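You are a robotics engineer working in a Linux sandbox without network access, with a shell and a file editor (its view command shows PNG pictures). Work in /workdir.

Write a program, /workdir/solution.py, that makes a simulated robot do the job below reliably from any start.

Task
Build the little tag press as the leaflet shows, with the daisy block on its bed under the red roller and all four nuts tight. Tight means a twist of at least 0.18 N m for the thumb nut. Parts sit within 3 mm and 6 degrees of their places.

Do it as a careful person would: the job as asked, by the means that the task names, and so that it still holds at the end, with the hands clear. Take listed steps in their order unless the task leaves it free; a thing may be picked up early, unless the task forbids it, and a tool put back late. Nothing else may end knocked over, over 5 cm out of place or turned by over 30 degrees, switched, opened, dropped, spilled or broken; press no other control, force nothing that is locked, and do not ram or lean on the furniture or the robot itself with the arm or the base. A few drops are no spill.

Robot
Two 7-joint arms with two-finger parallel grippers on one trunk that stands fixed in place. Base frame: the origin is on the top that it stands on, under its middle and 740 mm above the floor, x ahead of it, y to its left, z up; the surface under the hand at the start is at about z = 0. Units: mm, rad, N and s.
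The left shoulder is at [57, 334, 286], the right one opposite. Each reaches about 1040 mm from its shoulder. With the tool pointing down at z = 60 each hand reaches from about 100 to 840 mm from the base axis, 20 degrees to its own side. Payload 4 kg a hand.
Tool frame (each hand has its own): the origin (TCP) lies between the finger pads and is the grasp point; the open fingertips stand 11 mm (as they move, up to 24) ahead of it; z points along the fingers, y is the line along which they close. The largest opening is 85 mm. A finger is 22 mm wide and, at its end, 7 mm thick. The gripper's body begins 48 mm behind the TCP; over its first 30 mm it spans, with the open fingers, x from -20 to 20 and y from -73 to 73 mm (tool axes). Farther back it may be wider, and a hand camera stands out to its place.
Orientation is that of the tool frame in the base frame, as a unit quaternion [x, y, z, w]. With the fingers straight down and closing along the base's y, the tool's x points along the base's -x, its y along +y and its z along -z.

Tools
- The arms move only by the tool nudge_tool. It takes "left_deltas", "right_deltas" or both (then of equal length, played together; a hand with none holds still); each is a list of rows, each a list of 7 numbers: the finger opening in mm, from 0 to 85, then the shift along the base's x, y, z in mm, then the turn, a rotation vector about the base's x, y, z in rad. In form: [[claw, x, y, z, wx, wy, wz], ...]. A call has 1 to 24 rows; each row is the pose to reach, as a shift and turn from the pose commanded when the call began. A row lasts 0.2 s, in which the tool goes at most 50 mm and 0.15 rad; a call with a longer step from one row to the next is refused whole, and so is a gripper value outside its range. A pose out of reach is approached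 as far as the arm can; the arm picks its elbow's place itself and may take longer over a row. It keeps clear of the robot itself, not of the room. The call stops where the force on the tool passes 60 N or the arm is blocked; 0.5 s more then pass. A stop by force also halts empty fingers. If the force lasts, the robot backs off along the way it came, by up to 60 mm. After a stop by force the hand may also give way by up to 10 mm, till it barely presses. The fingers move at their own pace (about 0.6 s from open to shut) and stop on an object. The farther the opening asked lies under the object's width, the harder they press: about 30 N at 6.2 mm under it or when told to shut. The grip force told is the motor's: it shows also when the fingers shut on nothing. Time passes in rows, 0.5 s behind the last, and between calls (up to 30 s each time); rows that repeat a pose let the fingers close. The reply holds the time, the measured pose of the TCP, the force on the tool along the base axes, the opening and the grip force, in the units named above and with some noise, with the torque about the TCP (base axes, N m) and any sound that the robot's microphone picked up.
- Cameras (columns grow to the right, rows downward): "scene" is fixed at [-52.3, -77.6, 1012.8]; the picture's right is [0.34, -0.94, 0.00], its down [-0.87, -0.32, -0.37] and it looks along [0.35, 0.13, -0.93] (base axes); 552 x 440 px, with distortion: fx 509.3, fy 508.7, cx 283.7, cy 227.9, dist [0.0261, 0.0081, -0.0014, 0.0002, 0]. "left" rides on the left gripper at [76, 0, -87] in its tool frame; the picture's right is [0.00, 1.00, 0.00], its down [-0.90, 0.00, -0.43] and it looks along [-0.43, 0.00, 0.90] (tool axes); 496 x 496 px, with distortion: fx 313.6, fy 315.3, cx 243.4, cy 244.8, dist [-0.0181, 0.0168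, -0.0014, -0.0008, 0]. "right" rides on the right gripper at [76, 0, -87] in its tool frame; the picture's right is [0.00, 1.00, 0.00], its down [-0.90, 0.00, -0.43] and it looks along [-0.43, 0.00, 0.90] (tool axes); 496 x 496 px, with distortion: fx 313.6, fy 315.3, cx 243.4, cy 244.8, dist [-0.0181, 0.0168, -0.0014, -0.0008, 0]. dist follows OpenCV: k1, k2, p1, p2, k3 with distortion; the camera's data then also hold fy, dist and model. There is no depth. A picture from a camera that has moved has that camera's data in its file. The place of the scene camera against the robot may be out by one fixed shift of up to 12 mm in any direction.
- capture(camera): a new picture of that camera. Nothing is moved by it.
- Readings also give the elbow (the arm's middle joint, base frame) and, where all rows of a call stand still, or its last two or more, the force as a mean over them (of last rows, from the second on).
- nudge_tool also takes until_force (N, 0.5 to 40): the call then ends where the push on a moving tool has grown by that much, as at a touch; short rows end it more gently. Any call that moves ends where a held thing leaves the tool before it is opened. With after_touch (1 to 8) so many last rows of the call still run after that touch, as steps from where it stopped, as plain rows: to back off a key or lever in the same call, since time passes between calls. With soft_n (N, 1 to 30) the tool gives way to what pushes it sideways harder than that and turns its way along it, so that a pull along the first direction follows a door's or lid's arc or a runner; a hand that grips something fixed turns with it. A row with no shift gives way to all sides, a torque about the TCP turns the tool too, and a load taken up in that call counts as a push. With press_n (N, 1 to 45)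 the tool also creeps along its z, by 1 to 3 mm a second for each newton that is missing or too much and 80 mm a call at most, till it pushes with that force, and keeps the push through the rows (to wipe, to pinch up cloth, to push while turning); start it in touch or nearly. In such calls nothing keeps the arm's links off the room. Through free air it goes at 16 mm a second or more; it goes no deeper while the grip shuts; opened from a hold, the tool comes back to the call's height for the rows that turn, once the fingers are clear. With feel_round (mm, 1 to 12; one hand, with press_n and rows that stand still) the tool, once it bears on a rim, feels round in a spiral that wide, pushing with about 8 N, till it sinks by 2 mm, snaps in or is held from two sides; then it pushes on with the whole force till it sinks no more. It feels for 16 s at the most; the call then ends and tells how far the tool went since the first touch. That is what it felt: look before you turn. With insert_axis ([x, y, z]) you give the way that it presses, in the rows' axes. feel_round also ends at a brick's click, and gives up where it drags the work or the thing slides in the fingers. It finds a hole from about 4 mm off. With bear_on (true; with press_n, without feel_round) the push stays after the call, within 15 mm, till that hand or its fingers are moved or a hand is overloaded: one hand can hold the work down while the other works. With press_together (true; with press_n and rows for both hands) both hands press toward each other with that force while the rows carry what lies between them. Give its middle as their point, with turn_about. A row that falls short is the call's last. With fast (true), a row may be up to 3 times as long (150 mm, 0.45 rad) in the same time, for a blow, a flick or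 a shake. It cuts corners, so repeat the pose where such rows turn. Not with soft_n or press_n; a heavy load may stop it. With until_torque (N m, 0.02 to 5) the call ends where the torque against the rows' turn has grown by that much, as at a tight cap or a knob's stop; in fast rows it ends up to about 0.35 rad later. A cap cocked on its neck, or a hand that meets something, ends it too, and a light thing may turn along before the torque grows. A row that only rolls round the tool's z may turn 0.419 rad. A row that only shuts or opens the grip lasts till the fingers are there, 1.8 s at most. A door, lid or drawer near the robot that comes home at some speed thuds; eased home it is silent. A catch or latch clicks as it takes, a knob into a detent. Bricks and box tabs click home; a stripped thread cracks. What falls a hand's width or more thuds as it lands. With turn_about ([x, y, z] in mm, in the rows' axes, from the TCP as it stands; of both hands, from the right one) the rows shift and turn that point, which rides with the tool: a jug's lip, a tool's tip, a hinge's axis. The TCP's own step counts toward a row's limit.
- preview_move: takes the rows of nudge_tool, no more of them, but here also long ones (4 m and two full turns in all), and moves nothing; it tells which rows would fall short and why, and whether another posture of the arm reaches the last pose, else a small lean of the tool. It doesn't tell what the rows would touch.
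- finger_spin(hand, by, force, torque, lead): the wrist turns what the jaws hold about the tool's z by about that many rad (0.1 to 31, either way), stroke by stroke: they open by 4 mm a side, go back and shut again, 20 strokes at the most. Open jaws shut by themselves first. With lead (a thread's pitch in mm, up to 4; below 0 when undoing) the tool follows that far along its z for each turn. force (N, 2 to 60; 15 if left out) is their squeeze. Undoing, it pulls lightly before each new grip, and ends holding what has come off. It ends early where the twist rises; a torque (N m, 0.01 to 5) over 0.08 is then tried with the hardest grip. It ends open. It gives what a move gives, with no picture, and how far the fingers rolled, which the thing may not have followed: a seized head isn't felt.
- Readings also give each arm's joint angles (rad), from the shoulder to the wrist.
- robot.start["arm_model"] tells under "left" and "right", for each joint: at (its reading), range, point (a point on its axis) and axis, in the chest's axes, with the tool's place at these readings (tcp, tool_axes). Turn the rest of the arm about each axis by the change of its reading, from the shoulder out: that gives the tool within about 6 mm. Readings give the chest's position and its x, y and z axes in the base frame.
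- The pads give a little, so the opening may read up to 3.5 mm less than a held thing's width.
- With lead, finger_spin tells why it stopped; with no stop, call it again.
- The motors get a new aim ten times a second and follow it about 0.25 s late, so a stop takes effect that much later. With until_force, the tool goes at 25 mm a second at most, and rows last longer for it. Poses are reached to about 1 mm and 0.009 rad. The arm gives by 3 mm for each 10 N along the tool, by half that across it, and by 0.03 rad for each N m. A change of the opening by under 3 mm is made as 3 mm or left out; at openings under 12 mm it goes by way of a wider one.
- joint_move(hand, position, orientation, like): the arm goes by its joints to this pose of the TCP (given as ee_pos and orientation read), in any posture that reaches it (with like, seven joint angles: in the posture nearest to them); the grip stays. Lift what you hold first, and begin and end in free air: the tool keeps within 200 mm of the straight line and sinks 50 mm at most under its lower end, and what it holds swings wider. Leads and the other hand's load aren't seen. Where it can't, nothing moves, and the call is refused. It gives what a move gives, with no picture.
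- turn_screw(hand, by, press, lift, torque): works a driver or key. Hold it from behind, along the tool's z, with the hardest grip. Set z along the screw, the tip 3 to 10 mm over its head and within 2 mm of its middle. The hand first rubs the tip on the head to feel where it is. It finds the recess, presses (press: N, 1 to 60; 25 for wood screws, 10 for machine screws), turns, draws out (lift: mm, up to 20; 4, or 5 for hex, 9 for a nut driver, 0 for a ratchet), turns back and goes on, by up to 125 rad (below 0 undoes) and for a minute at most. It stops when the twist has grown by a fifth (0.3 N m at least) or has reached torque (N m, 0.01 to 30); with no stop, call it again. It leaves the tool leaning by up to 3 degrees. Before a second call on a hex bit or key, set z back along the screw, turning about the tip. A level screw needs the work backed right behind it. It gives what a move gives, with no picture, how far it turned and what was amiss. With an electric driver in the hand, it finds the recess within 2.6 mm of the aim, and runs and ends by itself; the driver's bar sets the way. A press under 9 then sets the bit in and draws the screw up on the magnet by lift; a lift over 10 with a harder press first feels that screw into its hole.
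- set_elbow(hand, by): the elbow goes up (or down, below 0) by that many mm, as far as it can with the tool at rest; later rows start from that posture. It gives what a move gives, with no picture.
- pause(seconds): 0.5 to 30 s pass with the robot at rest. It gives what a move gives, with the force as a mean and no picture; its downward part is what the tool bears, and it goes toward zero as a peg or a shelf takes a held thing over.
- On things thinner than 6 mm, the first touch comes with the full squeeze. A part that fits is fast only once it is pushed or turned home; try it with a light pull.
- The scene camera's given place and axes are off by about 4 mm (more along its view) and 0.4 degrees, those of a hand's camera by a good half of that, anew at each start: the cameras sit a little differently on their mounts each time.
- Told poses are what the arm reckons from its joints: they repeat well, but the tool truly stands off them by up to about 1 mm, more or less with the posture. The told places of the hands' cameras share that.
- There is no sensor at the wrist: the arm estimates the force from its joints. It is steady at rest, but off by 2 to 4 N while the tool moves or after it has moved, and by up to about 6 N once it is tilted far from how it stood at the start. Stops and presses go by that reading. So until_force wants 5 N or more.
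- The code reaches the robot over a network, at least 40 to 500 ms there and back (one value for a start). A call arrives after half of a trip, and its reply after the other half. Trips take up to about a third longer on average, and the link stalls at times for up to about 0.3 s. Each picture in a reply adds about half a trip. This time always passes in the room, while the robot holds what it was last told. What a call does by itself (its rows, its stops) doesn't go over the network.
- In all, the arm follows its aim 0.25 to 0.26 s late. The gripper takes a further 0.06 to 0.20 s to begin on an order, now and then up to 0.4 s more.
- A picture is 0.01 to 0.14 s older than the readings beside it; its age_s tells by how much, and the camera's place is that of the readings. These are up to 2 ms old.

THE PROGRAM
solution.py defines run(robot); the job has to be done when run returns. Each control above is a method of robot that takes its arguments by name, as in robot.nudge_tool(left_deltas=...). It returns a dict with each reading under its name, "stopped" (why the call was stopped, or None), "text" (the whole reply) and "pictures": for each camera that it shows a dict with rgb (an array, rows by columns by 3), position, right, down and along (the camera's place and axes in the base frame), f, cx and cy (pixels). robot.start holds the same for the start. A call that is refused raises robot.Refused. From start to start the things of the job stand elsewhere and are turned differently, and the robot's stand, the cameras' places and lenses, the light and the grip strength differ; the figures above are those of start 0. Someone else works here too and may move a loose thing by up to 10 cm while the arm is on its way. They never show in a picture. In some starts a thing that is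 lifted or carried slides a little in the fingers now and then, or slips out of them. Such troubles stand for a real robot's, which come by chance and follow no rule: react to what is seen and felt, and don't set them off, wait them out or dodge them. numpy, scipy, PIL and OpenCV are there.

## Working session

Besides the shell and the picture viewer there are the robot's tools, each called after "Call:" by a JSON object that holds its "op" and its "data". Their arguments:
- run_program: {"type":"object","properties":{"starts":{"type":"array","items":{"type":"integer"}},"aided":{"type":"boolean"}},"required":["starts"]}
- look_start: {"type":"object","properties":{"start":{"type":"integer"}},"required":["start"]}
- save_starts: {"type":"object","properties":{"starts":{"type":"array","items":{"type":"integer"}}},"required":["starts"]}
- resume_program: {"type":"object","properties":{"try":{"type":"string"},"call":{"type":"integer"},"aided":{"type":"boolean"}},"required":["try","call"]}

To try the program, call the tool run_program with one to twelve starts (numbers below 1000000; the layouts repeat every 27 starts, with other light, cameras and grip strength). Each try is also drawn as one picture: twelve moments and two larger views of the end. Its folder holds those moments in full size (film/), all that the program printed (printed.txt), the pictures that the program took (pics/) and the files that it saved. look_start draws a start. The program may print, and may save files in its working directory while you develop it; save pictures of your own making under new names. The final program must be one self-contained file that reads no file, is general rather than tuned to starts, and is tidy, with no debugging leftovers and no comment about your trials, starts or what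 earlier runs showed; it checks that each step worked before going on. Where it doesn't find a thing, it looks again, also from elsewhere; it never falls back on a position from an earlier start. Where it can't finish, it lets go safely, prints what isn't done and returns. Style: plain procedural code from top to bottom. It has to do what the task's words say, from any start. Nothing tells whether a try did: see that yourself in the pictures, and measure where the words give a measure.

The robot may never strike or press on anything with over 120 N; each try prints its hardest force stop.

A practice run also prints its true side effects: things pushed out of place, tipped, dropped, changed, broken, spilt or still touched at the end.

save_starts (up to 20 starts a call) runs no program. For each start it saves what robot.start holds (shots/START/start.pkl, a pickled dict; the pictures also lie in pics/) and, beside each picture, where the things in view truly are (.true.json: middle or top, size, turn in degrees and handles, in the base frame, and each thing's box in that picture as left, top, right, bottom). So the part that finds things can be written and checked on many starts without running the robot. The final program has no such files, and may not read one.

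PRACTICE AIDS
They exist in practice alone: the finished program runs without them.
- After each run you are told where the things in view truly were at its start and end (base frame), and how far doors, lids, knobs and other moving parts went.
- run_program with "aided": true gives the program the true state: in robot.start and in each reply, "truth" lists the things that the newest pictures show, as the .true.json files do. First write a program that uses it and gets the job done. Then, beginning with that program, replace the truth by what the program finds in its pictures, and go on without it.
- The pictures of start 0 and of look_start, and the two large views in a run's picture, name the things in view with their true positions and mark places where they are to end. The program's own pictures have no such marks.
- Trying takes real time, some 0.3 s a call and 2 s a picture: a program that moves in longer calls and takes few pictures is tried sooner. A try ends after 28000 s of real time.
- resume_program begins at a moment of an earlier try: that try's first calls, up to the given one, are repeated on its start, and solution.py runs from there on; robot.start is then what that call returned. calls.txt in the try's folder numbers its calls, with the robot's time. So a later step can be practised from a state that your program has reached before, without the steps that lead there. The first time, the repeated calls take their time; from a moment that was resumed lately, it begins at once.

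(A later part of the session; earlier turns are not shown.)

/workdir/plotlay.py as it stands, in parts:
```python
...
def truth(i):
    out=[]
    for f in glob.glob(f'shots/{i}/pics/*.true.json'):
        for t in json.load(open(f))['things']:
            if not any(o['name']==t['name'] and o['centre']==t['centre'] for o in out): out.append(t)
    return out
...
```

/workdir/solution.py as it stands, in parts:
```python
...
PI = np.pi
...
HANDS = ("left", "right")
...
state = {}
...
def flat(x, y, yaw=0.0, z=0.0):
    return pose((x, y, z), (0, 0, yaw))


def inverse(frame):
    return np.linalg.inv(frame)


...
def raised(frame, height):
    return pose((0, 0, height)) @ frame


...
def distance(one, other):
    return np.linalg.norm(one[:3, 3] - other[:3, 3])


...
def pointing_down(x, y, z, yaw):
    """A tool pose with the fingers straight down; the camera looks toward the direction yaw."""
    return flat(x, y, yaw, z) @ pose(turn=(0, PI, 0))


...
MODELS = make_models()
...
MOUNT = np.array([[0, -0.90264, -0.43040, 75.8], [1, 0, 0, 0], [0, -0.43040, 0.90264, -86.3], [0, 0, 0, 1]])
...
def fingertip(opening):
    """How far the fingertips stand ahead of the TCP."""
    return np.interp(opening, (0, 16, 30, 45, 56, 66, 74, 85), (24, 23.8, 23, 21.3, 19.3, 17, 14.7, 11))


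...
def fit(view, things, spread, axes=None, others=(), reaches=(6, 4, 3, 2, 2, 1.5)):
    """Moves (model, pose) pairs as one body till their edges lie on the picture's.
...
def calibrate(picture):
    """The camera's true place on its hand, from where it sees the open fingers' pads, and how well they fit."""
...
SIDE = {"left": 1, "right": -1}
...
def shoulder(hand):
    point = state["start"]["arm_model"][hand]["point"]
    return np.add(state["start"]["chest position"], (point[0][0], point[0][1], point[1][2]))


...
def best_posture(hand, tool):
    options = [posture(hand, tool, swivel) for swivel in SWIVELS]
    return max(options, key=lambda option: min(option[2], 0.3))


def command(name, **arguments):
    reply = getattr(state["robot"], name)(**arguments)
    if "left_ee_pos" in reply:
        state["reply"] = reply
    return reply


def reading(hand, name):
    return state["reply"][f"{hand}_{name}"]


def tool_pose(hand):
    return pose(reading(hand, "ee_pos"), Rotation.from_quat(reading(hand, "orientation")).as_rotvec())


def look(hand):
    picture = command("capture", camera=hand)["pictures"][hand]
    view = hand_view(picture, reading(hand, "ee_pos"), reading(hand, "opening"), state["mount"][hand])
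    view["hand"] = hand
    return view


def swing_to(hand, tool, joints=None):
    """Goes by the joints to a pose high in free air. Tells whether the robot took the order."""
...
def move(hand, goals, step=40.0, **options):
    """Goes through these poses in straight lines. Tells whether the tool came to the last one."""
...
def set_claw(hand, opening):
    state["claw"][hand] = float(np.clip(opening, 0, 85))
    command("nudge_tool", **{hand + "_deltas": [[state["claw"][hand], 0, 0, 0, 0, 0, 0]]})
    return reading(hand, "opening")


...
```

Call:
{"op": "run_program", "data": {"starts": [12,13,14,15,16,17,18,19,21,22,24,25], "aided": true}}

```text
start 12: the program ran to its end; ended at 85 s after 24 calls; force stops 0; side effects: none; picture: runs/009_start12/film.png
truly, at the start (base frame, mm): tag press base middle [285.0, -87.0, 69.0], turned -93.0 degrees; side frame middle [349.0, 114.0, 50.0], turned -44.0 degrees; bearing block middle [170.0, 36.0, 25.0], turned -166.0 degrees; pressure block middle [411.0, -8.0, 9.0], turned -111.0 degrees; bridge bar middle [411.0, -118.0, 5.0], turned -134.0 degrees; side frame middle [394.0, -501.0, 50.0], turned -117.0 degrees; bearing block middle [165.0, -217.0, 25.0], turned -161.0 degrees; pressure block middle [480.0, -461.0, 9.0], turned 169.0 degrees; bridge bar middle [574.0, -359.0, 5.0], turned -168.0 degrees; steel roller middle [401.0, 199.0, 21.0], turned -87.0 degrees; rubber roller middle [398.0, 267.0, 22.0], turned -87.0 degrees; press bed middle [228.0, -414.0, 7.0], turned 168.0 degrees; daisy relief block middle [406.0, -205.0, 9.0], turned -57.0 degrees; thumb nut middle [144.0, -164.0, 8.0], turned -176.0 degrees; thumb nut middle [123.0, -42.0, 8.0], turned -148.0 degrees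; thumb nut middle [358.0, -333.0, 8.0], turned -60.0 degrees
truly, at the end (base frame, mm): tag press base middle [285.0, -87.0, 69.0], turned -93.0 degrees; side frame middle [349.0, 114.0, 50.0], turned -44.0 degrees; bearing block middle [170.0, 36.0, 25.0], turned -166.0 degrees; pressure block middle [411.0, -8.0, 9.0], turned -111.0 degrees; bridge bar middle [411.0, -118.0, 5.0], turned -134.0 degrees; side frame middle [394.0, -501.0, 50.0], turned -117.0 degrees; bearing block middle [165.0, -217.0, 25.0], turned -161.0 degrees; pressure block middle [480.0, -461.0, 9.0], turned 169.0 degrees; bridge bar middle [574.0, -359.0, 5.0], turned -168.0 degrees; steel roller middle [401.0, 199.0, 21.0], turned -87.0 degrees; rubber roller middle [398.0, 267.0, 22.0], turned -87.0 degrees; press bed middle [228.0, -414.0, 7.0], turned 168.0 degrees; daisy relief block middle [406.0, -205.0, 9.0], turned -57.0 degrees; thumb nut middle [144.0, -164.0, 8.0], turned -176.0 degrees; thumb nut middle [123.0, -42.0, 8.0], turned -148.0 degrees; thumb nut middle [358.0, -333.0, 8.0], turned -60.0 degrees

start 13: the program ran to its end; ended at 84 s after 24 calls; force stops 0; side effects: none; picture: runs/009_start13/film.png
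truly, at the start (base frame, mm): tag press base middle [295.0, 55.0, 69.0], turned -90.0 degrees; side frame middle [60.0, 162.0, 50.0], turned 132.0 degrees; bearing block middle [163.0, 50.0, 25.0], turned 68.0 degrees; pressure block middle [552.0, 325.0, 9.0], turned 155.0 degrees; bridge bar middle [416.0, 145.0, 5.0], turned -136.0 degrees; side frame middle [466.0, -377.0, 50.0], turned -150.0 degrees; bearing block middle [415.0, 218.0, 25.0], turned 2.0 degrees; pressure block middle [263.0, 221.0, 9.0], turned -42.0 degrees; bridge bar middle [288.0, -329.0, 5.0], turned -175.0 degrees; steel roller middle [346.0, 366.0, 21.0], turned -106.0 degrees; rubber roller middle [364.0, 432.0, 22.0], turned -106.0 degrees; press bed middle [330.0, -99.0, 7.0], turned -172.0 degrees; daisy relief block middle [416.0, -245.0, 9.0], turned -153.0 degrees; thumb nut middle [326.0, -261.0, 8.0], turned 107.0 degrees; thumb nut middle [93.0, -66.0, 8.0], turned 114.0 degrees; thumb nut middle [276.0, -197.0, 8.0], turned 9.0 degrees
truly, at the end (base frame, mm): tag press base middle [295.0, 55.0, 69.0], turned -90.0 degrees; side frame middle [60.0, 162.0, 50.0], turned 132.0 degrees; bearing block middle [163.0, 50.0, 25.0], turned 68.0 degrees; pressure block middle [552.0, 325.0, 9.0], turned 155.0 degrees; bridge bar middle [416.0, 145.0, 5.0], turned -136.0 degrees; side frame middle [466.0, -377.0, 50.0], turned -150.0 degrees; bearing block middle [415.0, 218.0, 25.0], turned 2.0 degrees; pressure block middle [263.0, 221.0, 9.0], turned -42.0 degrees; bridge bar middle [288.0, -329.0, 5.0], turned -175.0 degrees; steel roller middle [346.0, 366.0, 21.0], turned -106.0 degrees; rubber roller middle [364.0, 432.0, 22.0], turned -106.0 degrees; press bed middle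 [330.0, -99.0, 7.0], turned -172.0 degrees; daisy relief block middle [416.0, -245.0, 9.0], turned -153.0 degrees; thumb nut middle [326.0, -261.0, 8.0], turned 107.0 degrees; thumb nut middle [93.0, -66.0, 8.0], turned 114.0 degrees; thumb nut middle [276.0, -197.0, 8.0], turned 9.0 degrees

start 14: the program ran to its end; ended at 80 s after 24 calls; force stops 0; side effects: none; picture: runs/009_start14/film.png
truly, at the start (base frame, mm): tag press base middle [188.0, -46.0, 69.0], turned -161.0 degrees; side frame middle [417.0, 469.0, 50.0], turned -19.0 degrees; bearing block middle [354.0, -101.0, 25.0], turned 134.0 degrees; pressure block middle [418.0, 187.0, 9.0], turned -177.0 degrees; bridge bar middle [323.0, 176.0, 5.0], turned 53.0 degrees; side frame middle [294.0, -222.0, 50.0], turned 5.0 degrees; bearing block middle [335.0, -40.0, 25.0], turned 100.0 degrees; pressure block middle [412.0, -382.0, 9.0], turned -145.0 degrees; bridge bar middle [185.0, -222.0, 5.0], turned -20.0 degrees; steel roller middle [323.0, 295.0, 21.0], turned -89.0 degrees; rubber roller middle [321.0, 363.0, 22.0], turned -89.0 degrees; press bed middle [319.0, -501.0, 7.0], turned 10.0 degrees; daisy relief block middle [405.0, -231.0, 9.0], turned 151.0 degrees; thumb nut middle [383.0, -32.0, 8.0], turned 160.0 degrees; thumb nut middle [309.0, -332.0, 8.0], turned 77.0 degrees; thumb nut middle [568.0, -329.0, 8.0], turned 64.0 degrees
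truly, at the end (base frame, mm): tag press base middle [188.0, -46.0, 69.0], turned -161.0 degrees; side frame middle [417.0, 469.0, 50.0], turned -19.0 degrees; bearing block middle [354.0, -101.0, 25.0], turned 134.0 degrees; pressure block middle [418.0, 187.0, 9.0], turned -177.0 degrees; bridge bar middle [323.0, 176.0, 5.0], turned 53.0 degrees; side frame middle [294.0, -222.0, 50.0], turned 5.0 degrees; bearing block middle [335.0, -40.0, 25.0], turned 100.0 degrees; pressure block middle [412.0, -382.0, 9.0], turned -145.0 degrees; bridge bar middle [185.0, -222.0, 5.0], turned -20.0 degrees; steel roller middle [323.0, 295.0, 21.0], turned -89.0 degrees; rubber roller middle [321.0, 363.0, 22.0], turned -89.0 degrees; press bed middle [319.0, -501.0, 7.0], turned 10.0 degrees; daisy relief block middle [405.0, -231.0, 9.0], turned 151.0 degrees; thumb nut middle [383.0, -32.0, 8.0], turned 160.0 degrees; thumb nut middle [309.0, -332.0, 8.0], turned 77.0 degrees; thumb nut middle [568.0, -329.0, 8.0], turned 64.0 degrees

start 15: the program ran to its end; ended at 81 s after 24 calls; force stops 0; side effects: none; picture: runs/009_start15/film.png
truly, at the start (base frame, mm): tag press base middle [492.0, 186.0, 69.0], turned -178.0 degrees; side frame middle [909.0, 203.0, 50.0], turned 137.0 degrees; bearing block middle [726.0, 310.0, 25.0], turned -120.0 degrees; pressure block middle [591.0, 49.0, 9.0], turned 15.0 degrees; bridge bar middle [464.0, 316.0, 5.0], turned -11.0 degrees; side frame middle [143.0, 394.0, 50.0], turned -84.0 degrees; bearing block middle [235.0, 342.0, 25.0], turned -30.0 degrees; pressure block middle [463.0, 46.0, 9.0], turned 172.0 degrees; bridge bar middle [408.0, 365.0, 5.0], turned 11.0 degrees; steel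 roller middle [696.0, 185.0, 21.0], turned 152.0 degrees; rubber roller middle [756.0, 153.0, 22.0], turned 152.0 degrees; press bed middle [201.0, 171.0, 7.0], turned -77.0 degrees; daisy relief block middle [27.0, 160.0, 9.0], turned -103.0 degrees; thumb nut middle [134.0, 313.0, 8.0], turned 81.0 degrees; thumb nut middle [73.0, 42.0, 8.0], turned 66.0 degrees; thumb nut middle [290.0, 107.0, 8.0], turned -52.0 degrees
truly, at the end (base frame, mm): tag press base middle [492.0, 186.0, 69.0], turned -178.0 degrees; side frame middle [909.0, 203.0, 50.0], turned 137.0 degrees; bearing block middle [726.0, 310.0, 25.0], turned -120.0 degrees; pressure block middle [591.0, 49.0, 9.0], turned 15.0 degrees; bridge bar middle [464.0, 316.0, 5.0], turned -11.0 degrees; side frame middle [143.0, 394.0, 50.0], turned -84.0 degrees; bearing block middle [235.0, 342.0, 25.0], turned -30.0 degrees; pressure block middle [463.0, 46.0, 9.0], turned 172.0 degrees; bridge bar middle [408.0, 365.0, 5.0], turned 11.0 degrees; steel roller middle [696.0, 185.0, 21.0], turned 152.0 degrees; rubber roller middle [756.0, 153.0, 22.0], turned 152.0 degrees; press bed middle [201.0, 171.0, 7.0], turned -77.0 degrees; daisy relief block middle [27.0, 160.0, 9.0], turned -103.0 degrees; thumb nut middle [134.0, 313.0, 8.0], turned 81.0 degrees; thumb nut middle [73.0, 42.0, 8.0], turned 66.0 degrees; thumb nut middle [290.0, 107.0, 8.0], turned -52.0 degrees

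start 16: the program ran to its end; ended at 89 s after 24 calls; force stops 0; side effects: none; picture: runs/009_start16/film.png
truly, at the start (base frame, mm): tag press base middle [299.0, 87.0, 69.0], turned -161.0 degrees; side frame middle [424.0, 398.0, 50.0], turned -2.0 degrees; bearing block middle [391.0, 273.0, 25.0], turned 170.0 degrees; pressure block middle [343.0, 237.0, 9.0], turned 105.0 degrees; bridge bar middle [521.0, 361.0, 5.0], turned -170.0 degrees; side frame middle [591.0, -221.0, 50.0], turned -160.0 degrees; bearing block middle [507.0, -347.0, 25.0], turned -1.0 degrees; pressure block middle [336.0, -407.0, 9.0], turned 172.0 degrees; bridge bar middle [179.0, -390.0, 5.0], turned 141.0 degrees; steel roller middle [277.0, 350.0, 21.0], turned -89.0 degrees; rubber roller middle [276.0, 418.0, 22.0], turned -89.0 degrees; press bed middle [311.0, -271.0, 7.0], turned 59.0 degrees; daisy relief block middle [449.0, -211.0, 9.0], turned 168.0 degrees; thumb nut middle [106.0, -210.0, 8.0], turned -33.0 degrees; thumb nut middle [354.0, -462.0, 8.0], turned -87.0 degrees; thumb nut middle [365.0, -45.0, 8.0], turned -96.0 degrees
truly, at the end (base frame, mm): tag press base middle [299.0, 87.0, 69.0], turned -161.0 degrees; side frame middle [424.0, 398.0, 50.0], turned -2.0 degrees; bearing block middle [391.0, 273.0, 25.0], turned 170.0 degrees; pressure block middle [343.0, 237.0, 9.0], turned 105.0 degrees; bridge bar middle [521.0, 361.0, 5.0], turned -170.0 degrees; side frame middle [591.0, -221.0, 50.0], turned -160.0 degrees; bearing block middle [507.0, -347.0, 25.0], turned -1.0 degrees; pressure block middle [336.0, -407.0, 9.0], turned 172.0 degrees; bridge bar middle [179.0, -390.0, 5.0], turned 141.0 degrees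; steel roller middle [277.0, 350.0, 21.0], turned -89.0 degrees; rubber roller middle [276.0, 418.0, 22.0], turned -89.0 degrees; press bed middle [311.0, -271.0, 7.0], turned 59.0 degrees; daisy relief block middle [449.0, -211.0, 9.0], turned 168.0 degrees; thumb nut middle [106.0, -210.0, 8.0], turned -33.0 degrees; thumb nut middle [354.0, -462.0, 8.0], turned -87.0 degrees; thumb nut middle [365.0, -45.0, 8.0], turned -96.0 degrees

start 17: the program ran to its end; ended at 83 s after 24 calls; force stops 0; side effects: none; picture: runs/009_start17/film.png
truly, at the start (base frame, mm): tag press base middle [222.0, -18.0, 69.0], turned 9.0 degrees; side frame middle [111.0, 235.0, 50.0], turned 162.0 degrees; bearing block middle [375.0, -45.0, 25.0], turned 63.0 degrees; pressure block middle [528.0, 314.0, 9.0], turned -90.0 degrees; bridge bar middle [341.0, 108.0, 5.0], turned 166.0 degrees; side frame middle [360.0, -195.0, 50.0], turned -113.0 degrees; bearing block middle [480.0, -323.0, 25.0], turned 30.0 degrees; pressure block middle [201.0, -438.0, 9.0], turned 96.0 degrees; bridge bar middle [436.0, -29.0, 5.0], turned -82.0 degrees; steel roller middle [365.0, 277.0, 21.0], turned -90.0 degrees; rubber roller middle [365.0, 345.0, 22.0], turned -90.0 degrees; press bed middle [347.0, -331.0, 7.0], turned -92.0 degrees; daisy relief block middle [288.0, -156.0, 9.0], turned 172.0 degrees; thumb nut middle [145.0, -155.0, 8.0], turned -127.0 degrees; thumb nut middle [397.0, -112.0, 8.0], turned -43.0 degrees; thumb nut middle [272.0, -276.0, 8.0], turned 55.0 degrees
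truly, at the end (base frame, mm): tag press base middle [222.0, -18.0, 69.0], turned 9.0 degrees; side frame middle [111.0, 235.0, 50.0], turned 162.0 degrees; bearing block middle [375.0, -45.0, 25.0], turned 63.0 degrees; pressure block middle [528.0, 314.0, 9.0], turned -90.0 degrees; bridge bar middle [341.0, 108.0, 5.0], turned 166.0 degrees; side frame middle [360.0, -195.0, 50.0], turned -113.0 degrees; bearing block middle [480.0, -323.0, 25.0], turned 30.0 degrees; pressure block middle [201.0, -438.0, 9.0], turned 96.0 degrees; bridge bar middle [436.0, -29.0, 5.0], turned -82.0 degrees; steel roller middle [365.0, 277.0, 21.0], turned -90.0 degrees; rubber roller middle [365.0, 345.0, 22.0], turned -90.0 degrees; press bed middle [347.0, -331.0, 7.0], turned -92.0 degrees; daisy relief block middle [288.0, -156.0, 9.0], turned 172.0 degrees; thumb nut middle [145.0, -155.0, 8.0], turned -127.0 degrees; thumb nut middle [397.0, -112.0, 8.0], turned -43.0 degrees; thumb nut middle [272.0, -276.0, 8.0], turned 55.0 degrees

start 18: the program ran to its end; ended at 80 s after 24 calls; force stops 0; side effects: none; picture: runs/009_start18/film.png
truly, at the start (base frame, mm): tag press base middle [299.0, -22.0, 69.0], turned 26.0 degrees; side frame middle [492.0, 321.0, 50.0], turned -142.0 degrees; bearing block middle [367.0, 136.0, 25.0], turned 93.0 degrees; pressure block middle [156.0, 140.0, 9.0], turned 135.0 degrees; bridge bar middle [265.0, 198.0, 5.0], turned 107.0 degrees; side frame middle [192.0, -452.0, 50.0], turned 70.0 degrees; bearing block middle [196.0, -252.0, 25.0], turned -179.0 degrees; pressure block middle [288.0, -429.0, 9.0], turned -36.0 degrees; bridge bar middle [117.0, -120.0, 5.0], turned -113.0 degrees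; steel roller middle [330.0, 314.0, 21.0], turned -102.0 degrees; rubber roller middle [344.0, 380.0, 22.0], turned -102.0 degrees; press bed middle [393.0, -286.0, 7.0], turned -83.0 degrees; daisy relief block middle [530.0, -279.0, 9.0], turned -80.0 degrees; thumb nut middle [466.0, -372.0, 8.0], turned 13.0 degrees; thumb nut middle [381.0, -423.0, 8.0], turned 160.0 degrees; thumb nut middle [96.0, -195.0, 8.0], turned 132.0 degrees
truly, at the end (base frame, mm): tag press base middle [299.0, -22.0, 69.0], turned 26.0 degrees; side frame middle [492.0, 321.0, 50.0], turned -142.0 degrees; bearing block middle [367.0, 136.0, 25.0], turned 93.0 degrees; pressure block middle [156.0, 140.0, 9.0], turned 135.0 degrees; bridge bar middle [265.0, 198.0, 5.0], turned 107.0 degrees; side frame middle [192.0, -452.0, 50.0], turned 70.0 degrees; bearing block middle [196.0, -252.0, 25.0], turned -179.0 degrees; pressure block middle [288.0, -429.0, 9.0], turned -36.0 degrees; bridge bar middle [117.0, -120.0, 5.0], turned -113.0 degrees; steel roller middle [330.0, 314.0, 21.0], turned -102.0 degrees; rubber roller middle [344.0, 380.0, 22.0], turned -102.0 degrees; press bed middle [393.0, -286.0, 7.0], turned -83.0 degrees; daisy relief block middle [530.0, -279.0, 9.0], turned -80.0 degrees; thumb nut middle [466.0, -372.0, 8.0], turned 13.0 degrees; thumb nut middle [381.0, -423.0, 8.0], turned 160.0 degrees; thumb nut middle [96.0, -195.0, 8.0], turned 132.0 degrees

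start 19: the program ran to its end; ended at 85 s after 24 calls; force stops 0; side effects: none; picture: runs/009_start19/film.png
truly, at the start (base frame, mm): tag press base middle [341.0, 90.0, 69.0], turned -104.0 degrees; side frame middle [514.0, 475.0, 50.0], turned -106.0 degrees; bearing block middle [420.0, 252.0, 25.0], turned -152.0 degrees; pressure block middle [59.0, 62.0, 9.0], turned 72.0 degrees; bridge bar middle [215.0, 186.0, 5.0], turned -92.0 degrees; side frame middle [383.0, -228.0, 50.0], turned -137.0 degrees; bearing block middle [434.0, -83.0, 25.0], turned -172.0 degrees; pressure block middle [274.0, -213.0, 9.0], turned 76.0 degrees; steel roller middle [278.0, 353.0, 21.0], turned -64.0 degrees; rubber roller middle [248.0, 414.0, 22.0], turned -64.0 degrees; press bed middle [268.0, -385.0, 7.0], turned -94.0 degrees; daisy relief block middle [281.0, -90.0, 9.0], turned 152.0 degrees; thumb nut middle [445.0, -146.0, 8.0], turned 61.0 degrees; thumb nut middle [414.0, -400.0, 8.0], turned -103.0 degrees; thumb nut middle [198.0, -155.0, 8.0], turned 79.0 degrees; thumb nut middle [488.0, -214.0, 8.0], turned -20.0 degrees
truly, at the end (base frame, mm): tag press base middle [341.0, 90.0, 69.0], turned -104.0 degrees; side frame middle [514.0, 475.0, 50.0], turned -106.0 degrees; bearing block middle [420.0, 252.0, 25.0], turned -152.0 degrees; pressure block middle [59.0, 62.0, 9.0], turned 72.0 degrees; bridge bar middle [215.0, 186.0, 5.0], turned -92.0 degrees; side frame middle [383.0, -228.0, 50.0], turned -137.0 degrees; bearing block middle [434.0, -83.0, 25.0], turned -172.0 degrees; pressure block middle [274.0, -213.0, 9.0], turned 76.0 degrees; bridge bar middle [187.0, 75.0, 5.0], turned -113.0 degrees; steel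 roller middle [278.0, 353.0, 21.0], turned -64.0 degrees; rubber roller middle [248.0, 414.0, 22.0], turned -64.0 degrees; press bed middle [268.0, -385.0, 7.0], turned -94.0 degrees; daisy relief block middle [281.0, -90.0, 9.0], turned 152.0 degrees; thumb nut middle [414.0, -400.0, 8.0], turned -103.0 degrees; thumb nut middle [198.0, -155.0, 8.0], turned 79.0 degrees; tea tin middle [277.0, -630.0, 32.0], turned -90.0 degrees

start 21: the program ran to its end; ended at 76 s after 24 calls; force stops 0; side effects: none; picture: runs/009_start21/film.png
truly, at the start (base frame, mm): tag press base middle [263.0, -169.0, 69.0], turned -48.0 degrees; side frame middle [51.0, -97.0, 50.0], turned -163.0 degrees; bearing block middle [302.0, 235.0, 25.0], turned -136.0 degrees; pressure block middle [393.0, -73.0, 9.0], turned 58.0 degrees; bridge bar middle [156.0, -259.0, 5.0], turned -158.0 degrees; side frame middle [615.0, -468.0, 50.0], turned -39.0 degrees; bearing block middle [432.0, -169.0, 25.0], turned -130.0 degrees; pressure block middle [99.0, -136.0, 9.0], turned 50.0 degrees; bridge bar middle [645.0, -189.0, 5.0], turned -165.0 degrees; steel roller middle [145.0, 128.0, 21.0], turned -40.0 degrees; rubber roller middle [94.0, 172.0, 22.0], turned -40.0 degrees; press bed middle [493.0, -327.0, 7.0], turned -26.0 degrees; daisy relief block middle [291.0, -369.0, 9.0], turned 97.0 degrees; thumb nut middle [321.0, -437.0, 8.0], turned 125.0 degrees; thumb nut middle [349.0, -322.0, 8.0], turned -95.0 degrees; thumb nut middle [414.0, -222.0, 8.0], turned 159.0 degrees
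truly, at the end (base frame, mm): tag press base middle [263.0, -169.0, 69.0], turned -48.0 degrees; side frame middle [51.0, -97.0, 50.0], turned -163.0 degrees; bearing block middle [302.0, 235.0, 25.0], turned -136.0 degrees; pressure block middle [393.0, -73.0, 9.0], turned 58.0 degrees; bridge bar middle [156.0, -259.0, 5.0], turned -158.0 degrees; side frame middle [615.0, -468.0, 50.0], turned -39.0 degrees; bearing block middle [432.0, -169.0, 25.0], turned -130.0 degrees; pressure block middle [99.0, -136.0, 9.0], turned 50.0 degrees; bridge bar middle [645.0, -189.0, 5.0], turned -165.0 degrees; steel roller middle [145.0, 128.0, 21.0], turned -40.0 degrees; rubber roller middle [94.0, 172.0, 22.0], turned -40.0 degrees; press bed middle [493.0, -327.0, 7.0], turned -26.0 degrees; daisy relief block middle [291.0, -369.0, 9.0], turned 97.0 degrees; thumb nut middle [321.0, -437.0, 8.0], turned 125.0 degrees; thumb nut middle [349.0, -322.0, 8.0], turned -95.0 degrees; thumb nut middle [414.0, -222.0, 8.0], turned 159.0 degrees

start 22: the program ran to its end; ended at 88 s after 24 calls; force stops 0; side effects: none; picture: runs/009_start22/film.png
truly, at the start (base frame, mm): tag press base middle [510.0, 373.0, 69.0], turned -103.0 degrees; side frame middle [684.0, 199.0, 50.0], turned 2.0 degrees; bearing block middle [687.0, 367.0, 25.0], turned 0.0 degrees; pressure block middle [352.0, 248.0, 9.0], turned 125.0 degrees; bridge bar middle [657.0, 301.0, 5.0], turned -108.0 degrees; side frame middle [184.0, 56.0, 50.0], turned 10.0 degrees; bearing block middle [357.0, 308.0, 25.0], turned 12.0 degrees; pressure block middle [521.0, 196.0, 9.0], turned -62.0 degrees; bridge bar middle [340.0, 184.0, 5.0], turned 160.0 degrees; steel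 roller middle [802.0, 397.0, 21.0], turned 147.0 degrees; rubber roller middle [859.0, 360.0, 22.0], turned 147.0 degrees; press bed middle [100.0, 535.0, 7.0], turned -62.0 degrees; daisy relief block middle [221.0, 164.0, 9.0], turned -51.0 degrees; thumb nut middle [384.0, 442.0, 8.0], turned -24.0 degrees; thumb nut middle [331.0, 407.0, 8.0], turned -48.0 degrees; thumb nut middle [234.0, 253.0, 8.0], turned -79.0 degrees
truly, at the end (base frame, mm): tag press base middle [510.0, 373.0, 69.0], turned -103.0 degrees; side frame middle [684.0, 199.0, 50.0], turned 2.0 degrees; bearing block middle [687.0, 367.0, 25.0], turned 0.0 degrees; pressure block middle [352.0, 248.0, 9.0], turned 125.0 degrees; bridge bar middle [657.0, 301.0, 5.0], turned -108.0 degrees; side frame middle [184.0, 56.0, 50.0], turned 10.0 degrees; bearing block middle [357.0, 308.0, 25.0], turned 12.0 degrees; pressure block middle [521.0, 196.0, 9.0], turned -62.0 degrees; bridge bar middle [340.0, 184.0, 5.0], turned 160.0 degrees; steel roller middle [802.0, 397.0, 21.0], turned 147.0 degrees; rubber roller middle [859.0, 360.0, 22.0], turned 147.0 degrees; press bed middle [100.0, 535.0, 7.0], turned -62.0 degrees; daisy relief block middle [221.0, 164.0, 9.0], turned -51.0 degrees; thumb nut middle [384.0, 442.0, 8.0], turned -24.0 degrees; thumb nut middle [331.0, 407.0, 8.0], turned -48.0 degrees; thumb nut middle [234.0, 253.0, 8.0], turned -79.0 degrees

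start 24: the program ran to its end; ended at 82 s after 24 calls; force stops 0; side effects: none; picture: runs/009_start24/film.png
truly, at the start (base frame, mm): tag press base middle [277.0, -167.0, 69.0], turned -97.0 degrees; side frame middle [356.0, 275.0, 50.0], turned -114.0 degrees; bearing block middle [212.0, 29.0, 25.0], turned 97.0 degrees; pressure block middle [405.0, -24.0, 9.0], turned -1.0 degrees; bridge bar middle [515.0, 79.0, 5.0], turned -46.0 degrees; side frame middle [551.0, -624.0, 50.0], turned -103.0 degrees; bearing block middle [255.0, -529.0, 25.0], turned -177.0 degrees; pressure block middle [402.0, -119.0, 9.0], turned -102.0 degrees; bridge bar middle [260.0, -383.0, 5.0], turned 77.0 degrees; steel roller middle [320.0, 62.0, 21.0], turned -77.0 degrees; rubber roller middle [304.0, 128.0, 22.0], turned -77.0 degrees; press bed middle [402.0, -599.0, 7.0], turned -11.0 degrees; daisy relief block middle [136.0, -603.0, 9.0], turned -117.0 degrees; thumb nut middle [188.0, -414.0, 8.0], turned 132.0 degrees; thumb nut middle [360.0, -423.0, 8.0], turned 19.0 degrees; thumb nut middle [306.0, -508.0, 8.0], turned -98.0 degrees
truly, at the end (base frame, mm): tag press base middle [277.0, -167.0, 69.0], turned -97.0 degrees; side frame middle [356.0, 275.0, 50.0], turned -114.0 degrees; bearing block middle [212.0, 29.0, 25.0], turned 97.0 degrees; pressure block middle [405.0, -24.0, 9.0], turned -1.0 degrees; bridge bar middle [515.0, 79.0, 5.0], turned -46.0 degrees; side frame middle [551.0, -624.0, 50.0], turned -103.0 degrees; bearing block middle [255.0, -529.0, 25.0], turned -177.0 degrees; pressure block middle [402.0, -119.0, 9.0], turned -102.0 degrees; bridge bar middle [260.0, -383.0, 5.0], turned 77.0 degrees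; steel roller middle [320.0, 62.0, 21.0], turned -77.0 degrees; rubber roller middle [304.0, 128.0, 22.0], turned -77.0 degrees; press bed middle [402.0, -599.0, 7.0], turned -11.0 degrees; daisy relief block middle [136.0, -603.0, 9.0], turned -117.0 degrees; thumb nut middle [99.0, -202.0, 8.0], turned 24.0 degrees; thumb nut middle [188.0, -414.0, 8.0], turned 132.0 degrees; thumb nut middle [360.0, -423.0, 8.0], turned 19.0 degrees

start 25: the program ran to its end; ended at 80 s after 24 calls; force stops 0; side effects: none; picture: runs/009_start25/film.png
truly, at the start (base frame, mm): tag press base middle [295.0, -99.0, 69.0], turned 38.0 degrees; side frame middle [99.0, -30.0, 50.0], turned 120.0 degrees; bearing block middle [186.0, 56.0, 25.0], turned 32.0 degrees; pressure block middle [204.0, -312.0, 9.0], turned 170.0 degrees; bridge bar middle [134.0, -183.0, 5.0], turned 76.0 degrees; side frame middle [530.0, -472.0, 50.0], turned -107.0 degrees; bearing block middle [195.0, -20.0, 25.0], turned 85.0 degrees; pressure block middle [318.0, -252.0, 9.0], turned -118.0 degrees; bridge bar middle [237.0, -418.0, 5.0], turned -73.0 degrees; steel roller middle [130.0, 129.0, 21.0], turned -54.0 degrees; rubber roller middle [90.0, 183.0, 22.0], turned -54.0 degrees; press bed middle [451.0, -291.0, 7.0], turned -58.0 degrees; daisy relief block middle [640.0, -401.0, 9.0], turned 9.0 degrees; thumb nut middle [609.0, -509.0, 8.0], turned 18.0 degrees; thumb nut middle [664.0, -203.0, 8.0], turned 34.0 degrees; thumb nut middle [272.0, -361.0, 8.0], turned 117.0 degrees
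truly, at the end (base frame, mm): tag press base middle [295.0, -99.0, 69.0], turned 38.0 degrees; side frame middle [99.0, -30.0, 50.0], turned 120.0 degrees; bearing block middle [186.0, 56.0, 25.0], turned 32.0 degrees; pressure block middle [204.0, -312.0, 9.0], turned 170.0 degrees; bridge bar middle [134.0, -183.0, 5.0], turned 76.0 degrees; side frame middle [530.0, -472.0, 50.0], turned -107.0 degrees; bearing block middle [195.0, -20.0, 25.0], turned 85.0 degrees; pressure block middle [318.0, -252.0, 9.0], turned -118.0 degrees; bridge bar middle [237.0, -418.0, 5.0], turned -73.0 degrees; steel roller middle [130.0, 129.0, 21.0], turned -54.0 degrees; rubber roller middle [90.0, 183.0, 22.0], turned -54.0 degrees; press bed middle [451.0, -291.0, 7.0], turned -58.0 degrees; daisy relief block middle [640.0, -401.0, 9.0], turned 9.0 degrees; thumb nut middle [609.0, -509.0, 8.0], turned 18.0 degrees; thumb nut middle [664.0, -203.0, 8.0], turned 34.0 degrees; thumb nut middle [272.0, -361.0, 8.0], turned 117.0 degrees
```

```bash
cd /workdir; cat > ds.py <<'E'
import pickle,glob,numpy as np,json
from plotlay import truth as saved_truth
KIND={'tag press base':'base','side frame':'frame','bearing block':'bearing','pressure block':'pressure','bridge bar':'bar','steel roller':'steel','rubber roller':'rubber','press bed':'bed','daisy relief block':'daisy','thumb nut':'nut'}
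def starts(): return sorted(int(p.split('start')[1].split('/')[0]) for p in glob.glob('runs/00[89]_*/survey.pkl')+glob.glob('runs/010_*/survey.pkl'))
def load(i):
    p=(glob.glob(f'runs/00[89]_start{i}/survey.pkl')+glob.glob(f'runs/010_start{i}/survey.pkl'))[0]
    d=pickle.load(open(p,'rb'))
    T=[]
    for t in d['truth']+[t for v in d['views'] for t in v['truth']]:
        if not any(o['name']==t['name'] and o['centre']==t['centre'] for o in T): T.append(t)
    d['all']=T
    d['start']=pickle.load(open(f'shots/{i}/start.pkl','rb'))
    return d
if __name__=='__main__':
    import collections
    names=collections.defaultdict(set)
    for i in starts():
        d=load(i);T=d['all']
        b=[t for t in T if t['name']=='tag press base'][0]
        s=''
        for t in T:
            names[t['name']].add(tuple(t['size']))
            if 'leaflet' in t['name'] or 'rest' in t['name'] or 'card' in t['name'] or 'sheet' in t['name']:
                a=np.radians(t['yaw']);v=np.subtract(b['centre'][:2],t['centre'][:2])
                s+=f" {t['name']} {t['centre'][:2]} {t['yaw']} base rel {np.round([v@[np.cos(a),np.sin(a)],v@[-np.sin(a),np.cos(a)]])};"
        print(i,sum(t['name'] in KIND for t in T),s)
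    for k,v in names.items(): print(k,list(v)[:2])
E
python ds.py | cut -c1-260
```

```text
0 16 
1 17 
2 17 
3 16 
4 16 
5 17 
6 17 
7 16 
8 16 
9 17 
10 17  leaflet [578.0, 87.0] -88.0 base rel [ -10. -265.];Traceback (most recent call last):
  File "/workdir/ds.py", line 22, in <module>
    names[t['name']].add(tuple(t['size']))
                               ~^^^^^^^^
KeyError: 'size'
```

```bash
cd /workdir; sed -i "s/tuple(t\['size'\])/tuple(t.get('size',()))/" ds.py; python ds.py | cut -c1-200; python - <<'E'
import ds
d=ds.load(10)
for v in d['views']: print(len(v['truth']),[t['name'][:8] for t in v['truth']])
E
```

```text
0 16 
1 17 
2 17 
3 16 
4 16 
5 17 
6 17 
7 16 
8 16 
9 17 
10 17  leaflet [578.0, 87.0] -88.0 base rel [ -10. -265.];
11 17  leaflet [562.0, 54.0] -88.0 base rel [  56. -282.];
12 16 
13 16 
14 16 
15 16 
16 16 
17 16 
18 16 
19 17  leaflet [575.0, 123.0] -87.0 base rel [  21. -235.];
21 16 
22 17  leaflet [599.0, 25.0] 178.0 base rel [ 101. -345.];
24 17 
25 17 
tag press base [(200.0, 140.0, 138.0)]
side frame [(74.0, 28.0, 100.0)]
bearing block [(30.0, 22.0, 50.0)]
pressure block [(30.0, 22.0, 19.0)]
bridge bar [(74.0, 16.0, 10.0)]
steel roller [(29.0, 29.0, 116.0)]
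rubber roller [(31.0, 31.0, 160.0)]
press bed [(160.0, 56.0, 14.0)]
daisy relief block [(50.0, 38.0, 18.0)]
thumb nut [(26.0, 26.0, 15.0)]
leaflet [(420.0, 193.0, 265.0)]
embossing roller carrier plate [()]
tea tin [(44.0, 44.0, 64.0)]
16 ['tag pres', 'side fra', 'bearing ', 'pressure', 'bridge b', 'side fra', 'bearing ', 'pressure', 'bridge b', 'steel ro', 'rubber r', 'press be', 'daisy re', 'thumb nu', 'thumb nu', 'thumb nu']
16 ['tag pres', 'side fra', 'bearing ', 'pressure', 'bridge b', 'side fra', 'bearing ', 'steel ro', 'rubber r', 'press be', 'daisy re', 'thumb nu', 'thumb nu', 'thumb nu', 'thumb nu', 'leaflet']
15 ['tag pres', 'side fra', 'bearing ', 'pressure', 'bridge b', 'side fra', 'bearing ', 'steel ro', 'rubber r', 'press be', 'daisy re', 'thumb nu', 'thumb nu', 'thumb nu', 'thumb nu']
16 ['tag pres', 'side fra', 'bearing ', 'pressure', 'bridge b', 'side fra', 'bearing ', 'bridge b', 'steel ro', 'rubber r', 'press be', 'daisy re', 'thumb nu', 'thumb nu', 'thumb nu', 'thumb nu']
16 ['tag pres', 'side fra', 'bearing ', 'pressure', 'bridge b', 'side fra', 'bearing ', 'bridge b', 'steel ro', 'rubber r', 'press be', 'daisy re', 'thumb nu', 'thumb nu', 'thumb nu', 'thumb nu']
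16 ['tag pres', 'side fra', 'bearing ', 'pressure', 'bridge b', 'side fra', 'bearing ', 'pressure', 'bridge b', 'steel ro', 'rubber r', 'press be', 'daisy re', 'thumb nu', 'thumb nu', 'thumb nu']
16 ['tag pres', 'side fra', 'bearing ', 'pressure', 'bridge b', 'side fra', 'bearing ', 'bridge b', 'steel ro', 'rubber r', 'press be', 'daisy re', 'thumb nu', 'thumb nu', 'thumb nu', 'thumb nu']
16 ['tag pres', 'side fra', 'bearing ', 'pressure', 'bridge b', 'side fra', 'bearing ', 'bridge b', 'steel ro', 'rubber r', 'press be', 'daisy re', 'thumb nu', 'thumb nu', 'thumb nu', 'thumb nu']
16 ['tag pres', 'side fra', 'bearing ', 'pressure', 'bridge b', 'side fra', 'bearing ', 'bridge b', 'steel ro', 'rubber r', 'press be', 'daisy re', 'thumb nu', 'thumb nu', 'thumb nu', 'thumb nu']
16 ['tag pres', 'side fra', 'bearing ', 'pressure', 'bridge b', 'side fra', 'bearing ', 'bridge b', 'steel ro', 'rubber r', 'press be', 'daisy re', 'thumb nu', 'thumb nu', 'thumb nu', 'thumb nu']
```

```bash
cd /workdir; cat > ex3.py <<'E'

import pickle,time
LOG=open('log.txt','w')
def note(*a): print(*[np.round(x,2) if isinstance(x,(float,np.ndarray)) else x for x in a],file=LOG,flush=True)
KIND={'tag press base':'base','side frame':'frame','bearing block':'bearing','pressure block':'pressure','bridge bar':'bar','steel roller':'steel','rubber roller':'rubber','press bed':'bed','daisy relief block':'daisy','thumb nut':'nut'}
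VIEWS=[]
def vec(m): return np.r_[m[:3,3],np.degrees(Rotation.from_matrix(m[:3,:3]).as_rotvec())]
def keep(tag,view,things):
    VIEWS.append((tag,{k:v for k,v in view.items() if k!='image'},things)); pickle.dump(VIEWS,open('views.pkl','wb'))
GR={'frame':(0,74,(0,0,77)),'steel':(PI/2,29,(0,0,-7)),'rubber':(PI/2,32,(0,0,-7)),'bed':(0,57,(0,0,10.6)),'daisy':(0,50,(0,0,6)),
    'bearing':(PI/2,22,(0,0,36)),'pressure':(PI/2,22,(0,0,11.5)),'bar':(PI/2,16,(0,0,2)),'nut':(0,26,(0,0,5))}
STEPS=[('frame',0,50,14,0,138),('frame',0,-50,14,0,138),('steel',0,0,36,PI/2,120),('bed',0,0,51,0,58),('daisy',0,0,61,0,65),('bearing',0,50,47,0,114),('bearing',0,-50,47,0,114),
 ('rubber',0,0,96.5,PI/2,120),('pressure',0,50,97.5,0,114),('pressure',0,-50,97.5,0,114),('bar',0,50,116,0,138),('bar',0,-50,116,0,138),('nut',27,50,126,0,138),('nut',-27,-50,126,0,138),('nut',27,-50,126,0,138),('nut',-27,50,126,0,138)]
def grasp(kind,flip):
    a,w,p=GR[kind]
    return pointing_down(p[0],p[1],p[2]+fingertip(w),a+PI/2+flip*PI)
def high(t,z=330):
    t=t.copy();t[2,3]=z;return t
def goodness(h,t):
    j,_,room=best_posture(h,t)
    return -9 if j is None or room<0.05 else -abs(j[6])
def travel(h,goal):
    move(h,[high(tool_pose(h))])
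    if not swing_to(h,high(goal)): note('swing failed')
    if not move(h,[goal]): note('move failed',state['reply']['text'][-300:])
def press_things(): return [(MODELS['base'],state['press'])]+[(MODELS[k],state['press']@p) for k,p in state['built']]
def force(h): return np.array(reading(h,'ft_force'))
def do_step(n):
    kind,x,y,z,yaw,entry=STEPS[n]
    w=GR[kind][1];shape=MODELS[kind]
    t=[t for t in state['loose'] if t['kind']==kind][0];state['loose']=[o for o in state['loose'] if o is not t]
    h='left' if t['pose'][1,3]>0 else 'right'
    if np.linalg.norm((t['pose'][:3,3]-shoulder(h))[:2])<245: h=HANDS[h=='left']
    other=HANDS[h=='left']
    if state.get('active')==other:
        move(other,[high(tool_pose(other),400)]);swing_to(other,pointing_down(250,SIDE[other]*600,430,SIDE[other]*3.6))
    state['active']=h
    G=max([grasp(kind,f) for f in (0,1)],key=lambda g:goodness(h,t['pose']@g))
    note('=====',n,kind,h,state['reply']['t'])
    state['claw'][h]=85
    travel(h,raised(t['pose']@G,70 if kind!='frame' else 50))
    r=robot_.capture(camera=h);state['reply']=r
    cands=[truth_pose(c) for c in r['truth'] if KIND.get(c['name'])==kind]
    P=min(cands,key=lambda p:distance(p,t['pose']))
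    if distance(P,t['pose'])>5:
        note('MOVED',vec(P),vec(t['pose']));G=max([grasp(kind,f) for f in (0,1)],key=lambda g:goodness(h,P@g));travel(h,raised(P@G,70))
    v=look(h)
    m,s,c=fit(v,[(shape,P)],(3,3,0.3,1e-3,1e-3,0.05 if kind!='nut' else 1e-4));note('pre',vec(inverse(P)@m@P),s,c);P=m@P
    keep(f'{n}pre',v,[(kind,P)])
    state['claw'][h]=min(85,w+16)
    move(h,[raised(P@G,25)]);move(h,[P@G],step=10)
    note('at grasp err',vec(inverse(P@G)@tool_pose(h)),force(h))
    o=set_claw(h,0);note('opening',o,reading(h,'gripper_force'),force(h))
    inhand=inverse(tool_pose(h))@P
    inhand[1,3]=0
    move(h,[raised(tool_pose(h),60)])
    v=look(h);m,s,c=fit(v,[(shape,v['tool']@inhand)],(2,0.5,1,0.01,0.05,0.02),v['tool']);new=inverse(v['tool'])@m@v['tool']@inhand
    note('inhand',vec(new@inverse(inhand)),s,c,force(h),reading(h,'opening'));inhand=new
    keep(f'{n}held',v,[(kind,v['tool']@inhand)])
    T=max([flat(x,y,yaw+f*PI,z) for f in (0,1)],key=lambda T:goodness(h,state['press']@T@inverse(inhand)))
    goal=lambda up:raised(state['press']@T@inverse(inhand),up)
    up=entry-z+8+(0 if kind not in('steel','rubber') else 5)
    travel(h,goal(max(up,130-z)));move(h,[goal(up)],step=15)
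    for k in range(2):
        v=look(h)
        m,s,c=fit(v,[(shape,v['tool']@inhand)],(1.5,0.5,0.6,0.01,0.03,0.02),v['tool'],others=press_things());new=inverse(v['tool'])@m@v['tool']@inhand
        note('hover inhand',vec(new@inverse(inhand)),s,c);inhand=new
        m,s,c=fit(v,press_things(),(3,3,0.3,1e-3,1e-3,0.03),others=[(shape,v['tool']@inhand)]);note('press',vec(inverse(state['press'])@m@state['press']),s,c);state['press']=m@state['press']
        keep(f'{n}hover{k}',v,[(kind,v['tool']@inhand),('base',state['press'])]+[(kk,state['press']@p) for kk,p in state['built']])
        note('off',vec(inverse(state['press']@T)@v['tool']@inhand))
        if k==0: move(h,[goal(up+4),goal(up-4)],step=4)
    low={'pressure':4.5,'nut':6}.get(kind,-3)
    ok=move(h,[goal(up-14)],step=2,until_force=7)
    note('entry',ok,state['reply']['stopped'],vec(inverse(state['press']@T)@tool_pose(h)@inhand),force(h))
    if ok and up-14>low:
        if up-14>10: ok=move(h,[goal(8)],step=5,until_force=10);note('mid',ok,state['reply']['stopped'],vec(inverse(state['press']@T)@tool_pose(h)@inhand),force(h))
        if ok: ok=move(h,[goal(low)],step=1.5,until_force=6)
    command('pause',seconds=0.5)
    note('down',ok,vec(inverse(state['press']@T)@tool_pose(h)@inhand),force(h))
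    v=look(h);keep(f'{n}down',v,[(kind,v['tool']@inhand)])
    if kind=='nut':
        for k in range(5):
            r=command('finger_spin',hand=h,by=31,force=15,torque=0.25,lead=1.0)
            note('spin',r['text'][:0],{k:v for k,v in r.items() if not k.startswith(('left_','right_','chest','truth','text'))},vec(inverse(state['press']@T)@tool_pose(h)@inhand))
            v=look(h);keep(f'{n}spin{k}',v,[])
            if r['stopped'] or 'twist' in r['text']: break
    set_claw(h,w+8)
    move(h,[raised(tool_pose(h),15)],step=8);state['claw'][h]=min(w+20,85);move(h,[high(tool_pose(h),215)])
    state['built'].append((kind,T))
    v=look(h)
    m,s,c=fit(v,[(shape,state['press']@T)],(2,2,2,0.02,0.02,0.02),others=press_things()[:-1]);note('placed',vec(inverse(state['press']@T)@m@state['press']@T),s,c)
    keep(f'{n}after',v,[('base',state['press'])]+[(kk,state['press']@p) for kk,p in state['built']])
def truth_pose(t):
    k=KIND[t['name']];roller=k in('steel','rubber')
    return flat(*t['centre'][:2],np.radians(t['yaw']+90*roller),t['centre'][2] if roller else 0)
def run(robot):
    global robot_
    robot_=robot
    state.update(robot=robot,start=robot.start,reply=robot.start,claw={h:85. for h in HANDS},mount={h:MOUNT for h in HANDS},built=[])
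    for h in HANDS: state['mount'][h],s=calibrate(robot.start['pictures'][h]);note(h,s,state['mount'][h][:3,3])
    T=list(robot.start['truth'])
    for h in HANDS:
        move(h,[high(tool_pose(h),400)]);swing_to(h,pointing_down(250,SIDE[h]*600,430,SIDE[h]*3.6))
        T+=[t for t in robot.capture(camera=h)['truth'] if t not in T]
    state['loose']=[dict(kind=KIND[t['name']],pose=truth_pose(t)) for t in T if t['name'] in KIND]
    state['press']=state['loose'][0]['pose']
    for n in range(13): do_step(n)
E
cat src/[a-e]_*.py ex3.py > solution.py; python -c "import solution"; python - <<'E'
from plotlay import truth
for i in (20,23,26):
    print(i,[(t['name'][:7],t['centre'][:2]) for t in truth(i)])
E
```

```text
20 [('tag pre', [353.0, 64.0]), ('side fr', [520.0, 298.0]), ('bearing', [177.0, 67.0]), ('pressur', [213.0, -39.0]), ('bridge ', [183.0, 139.0]), ('side fr', [294.0, -178.0]), ('bearing', [249.0, -233.0]), ('pressur', [103.0, -78.0]), ('steel r', [286.0, 316.0]), ('rubber ', [306.0, 381.0]), ('press b', [382.0, -360.0]), ('daisy r', [499.0, -370.0]), ('thumb n', [167.0, 18.0]), ('thumb n', [415.0, -129.0]), ('thumb n', [289.0, -458.0]), ('thumb n', [306.0, -406.0])]
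23 [('tag pre', [357.0, 95.0]), ('side fr', [127.0, 196.0]), ('bearing', [444.0, 368.0]), ('pressur', [347.0, 227.0]), ('bridge ', [378.0, 534.0]), ('side fr', [210.0, -163.0]), ('bearing', [362.0, -361.0]), ('pressur', [491.0, -191.0]), ('bridge ', [373.0, 307.0]), ('steel r', [306.0, 395.0]), ('rubber ', [312.0, 463.0]), ('press b', [390.0, -150.0]), ('daisy r', [581.0, -190.0]), ('thumb n', [137.0, -63.0]), ('thumb n', [373.0, -288.0]), ('thumb n', [566.0, -349.0])]
26 [('tag pre', [222.0, -13.0]), ('side fr', [598.0, 306.0]), ('bearing', [354.0, 482.0]), ('bridge ', [168.0, 265.0]), ('side fr', [104.0, -219.0]), ('bearing', [479.0, -370.0]), ('pressur', [399.0, -184.0]), ('bridge ', [257.0, -229.0]), ('steel r', [338.0, 297.0]), ('rubber ', [344.0, 365.0]), ('press b', [409.0, -367.0]), ('daisy r', [546.0, -247.0]), ('thumb n', [409.0, -117.0]), ('thumb n', [316.0, 106.0]), ('thumb n', [252.0, -144.0]), ('thumb n', [323.0, -417.0])]
```

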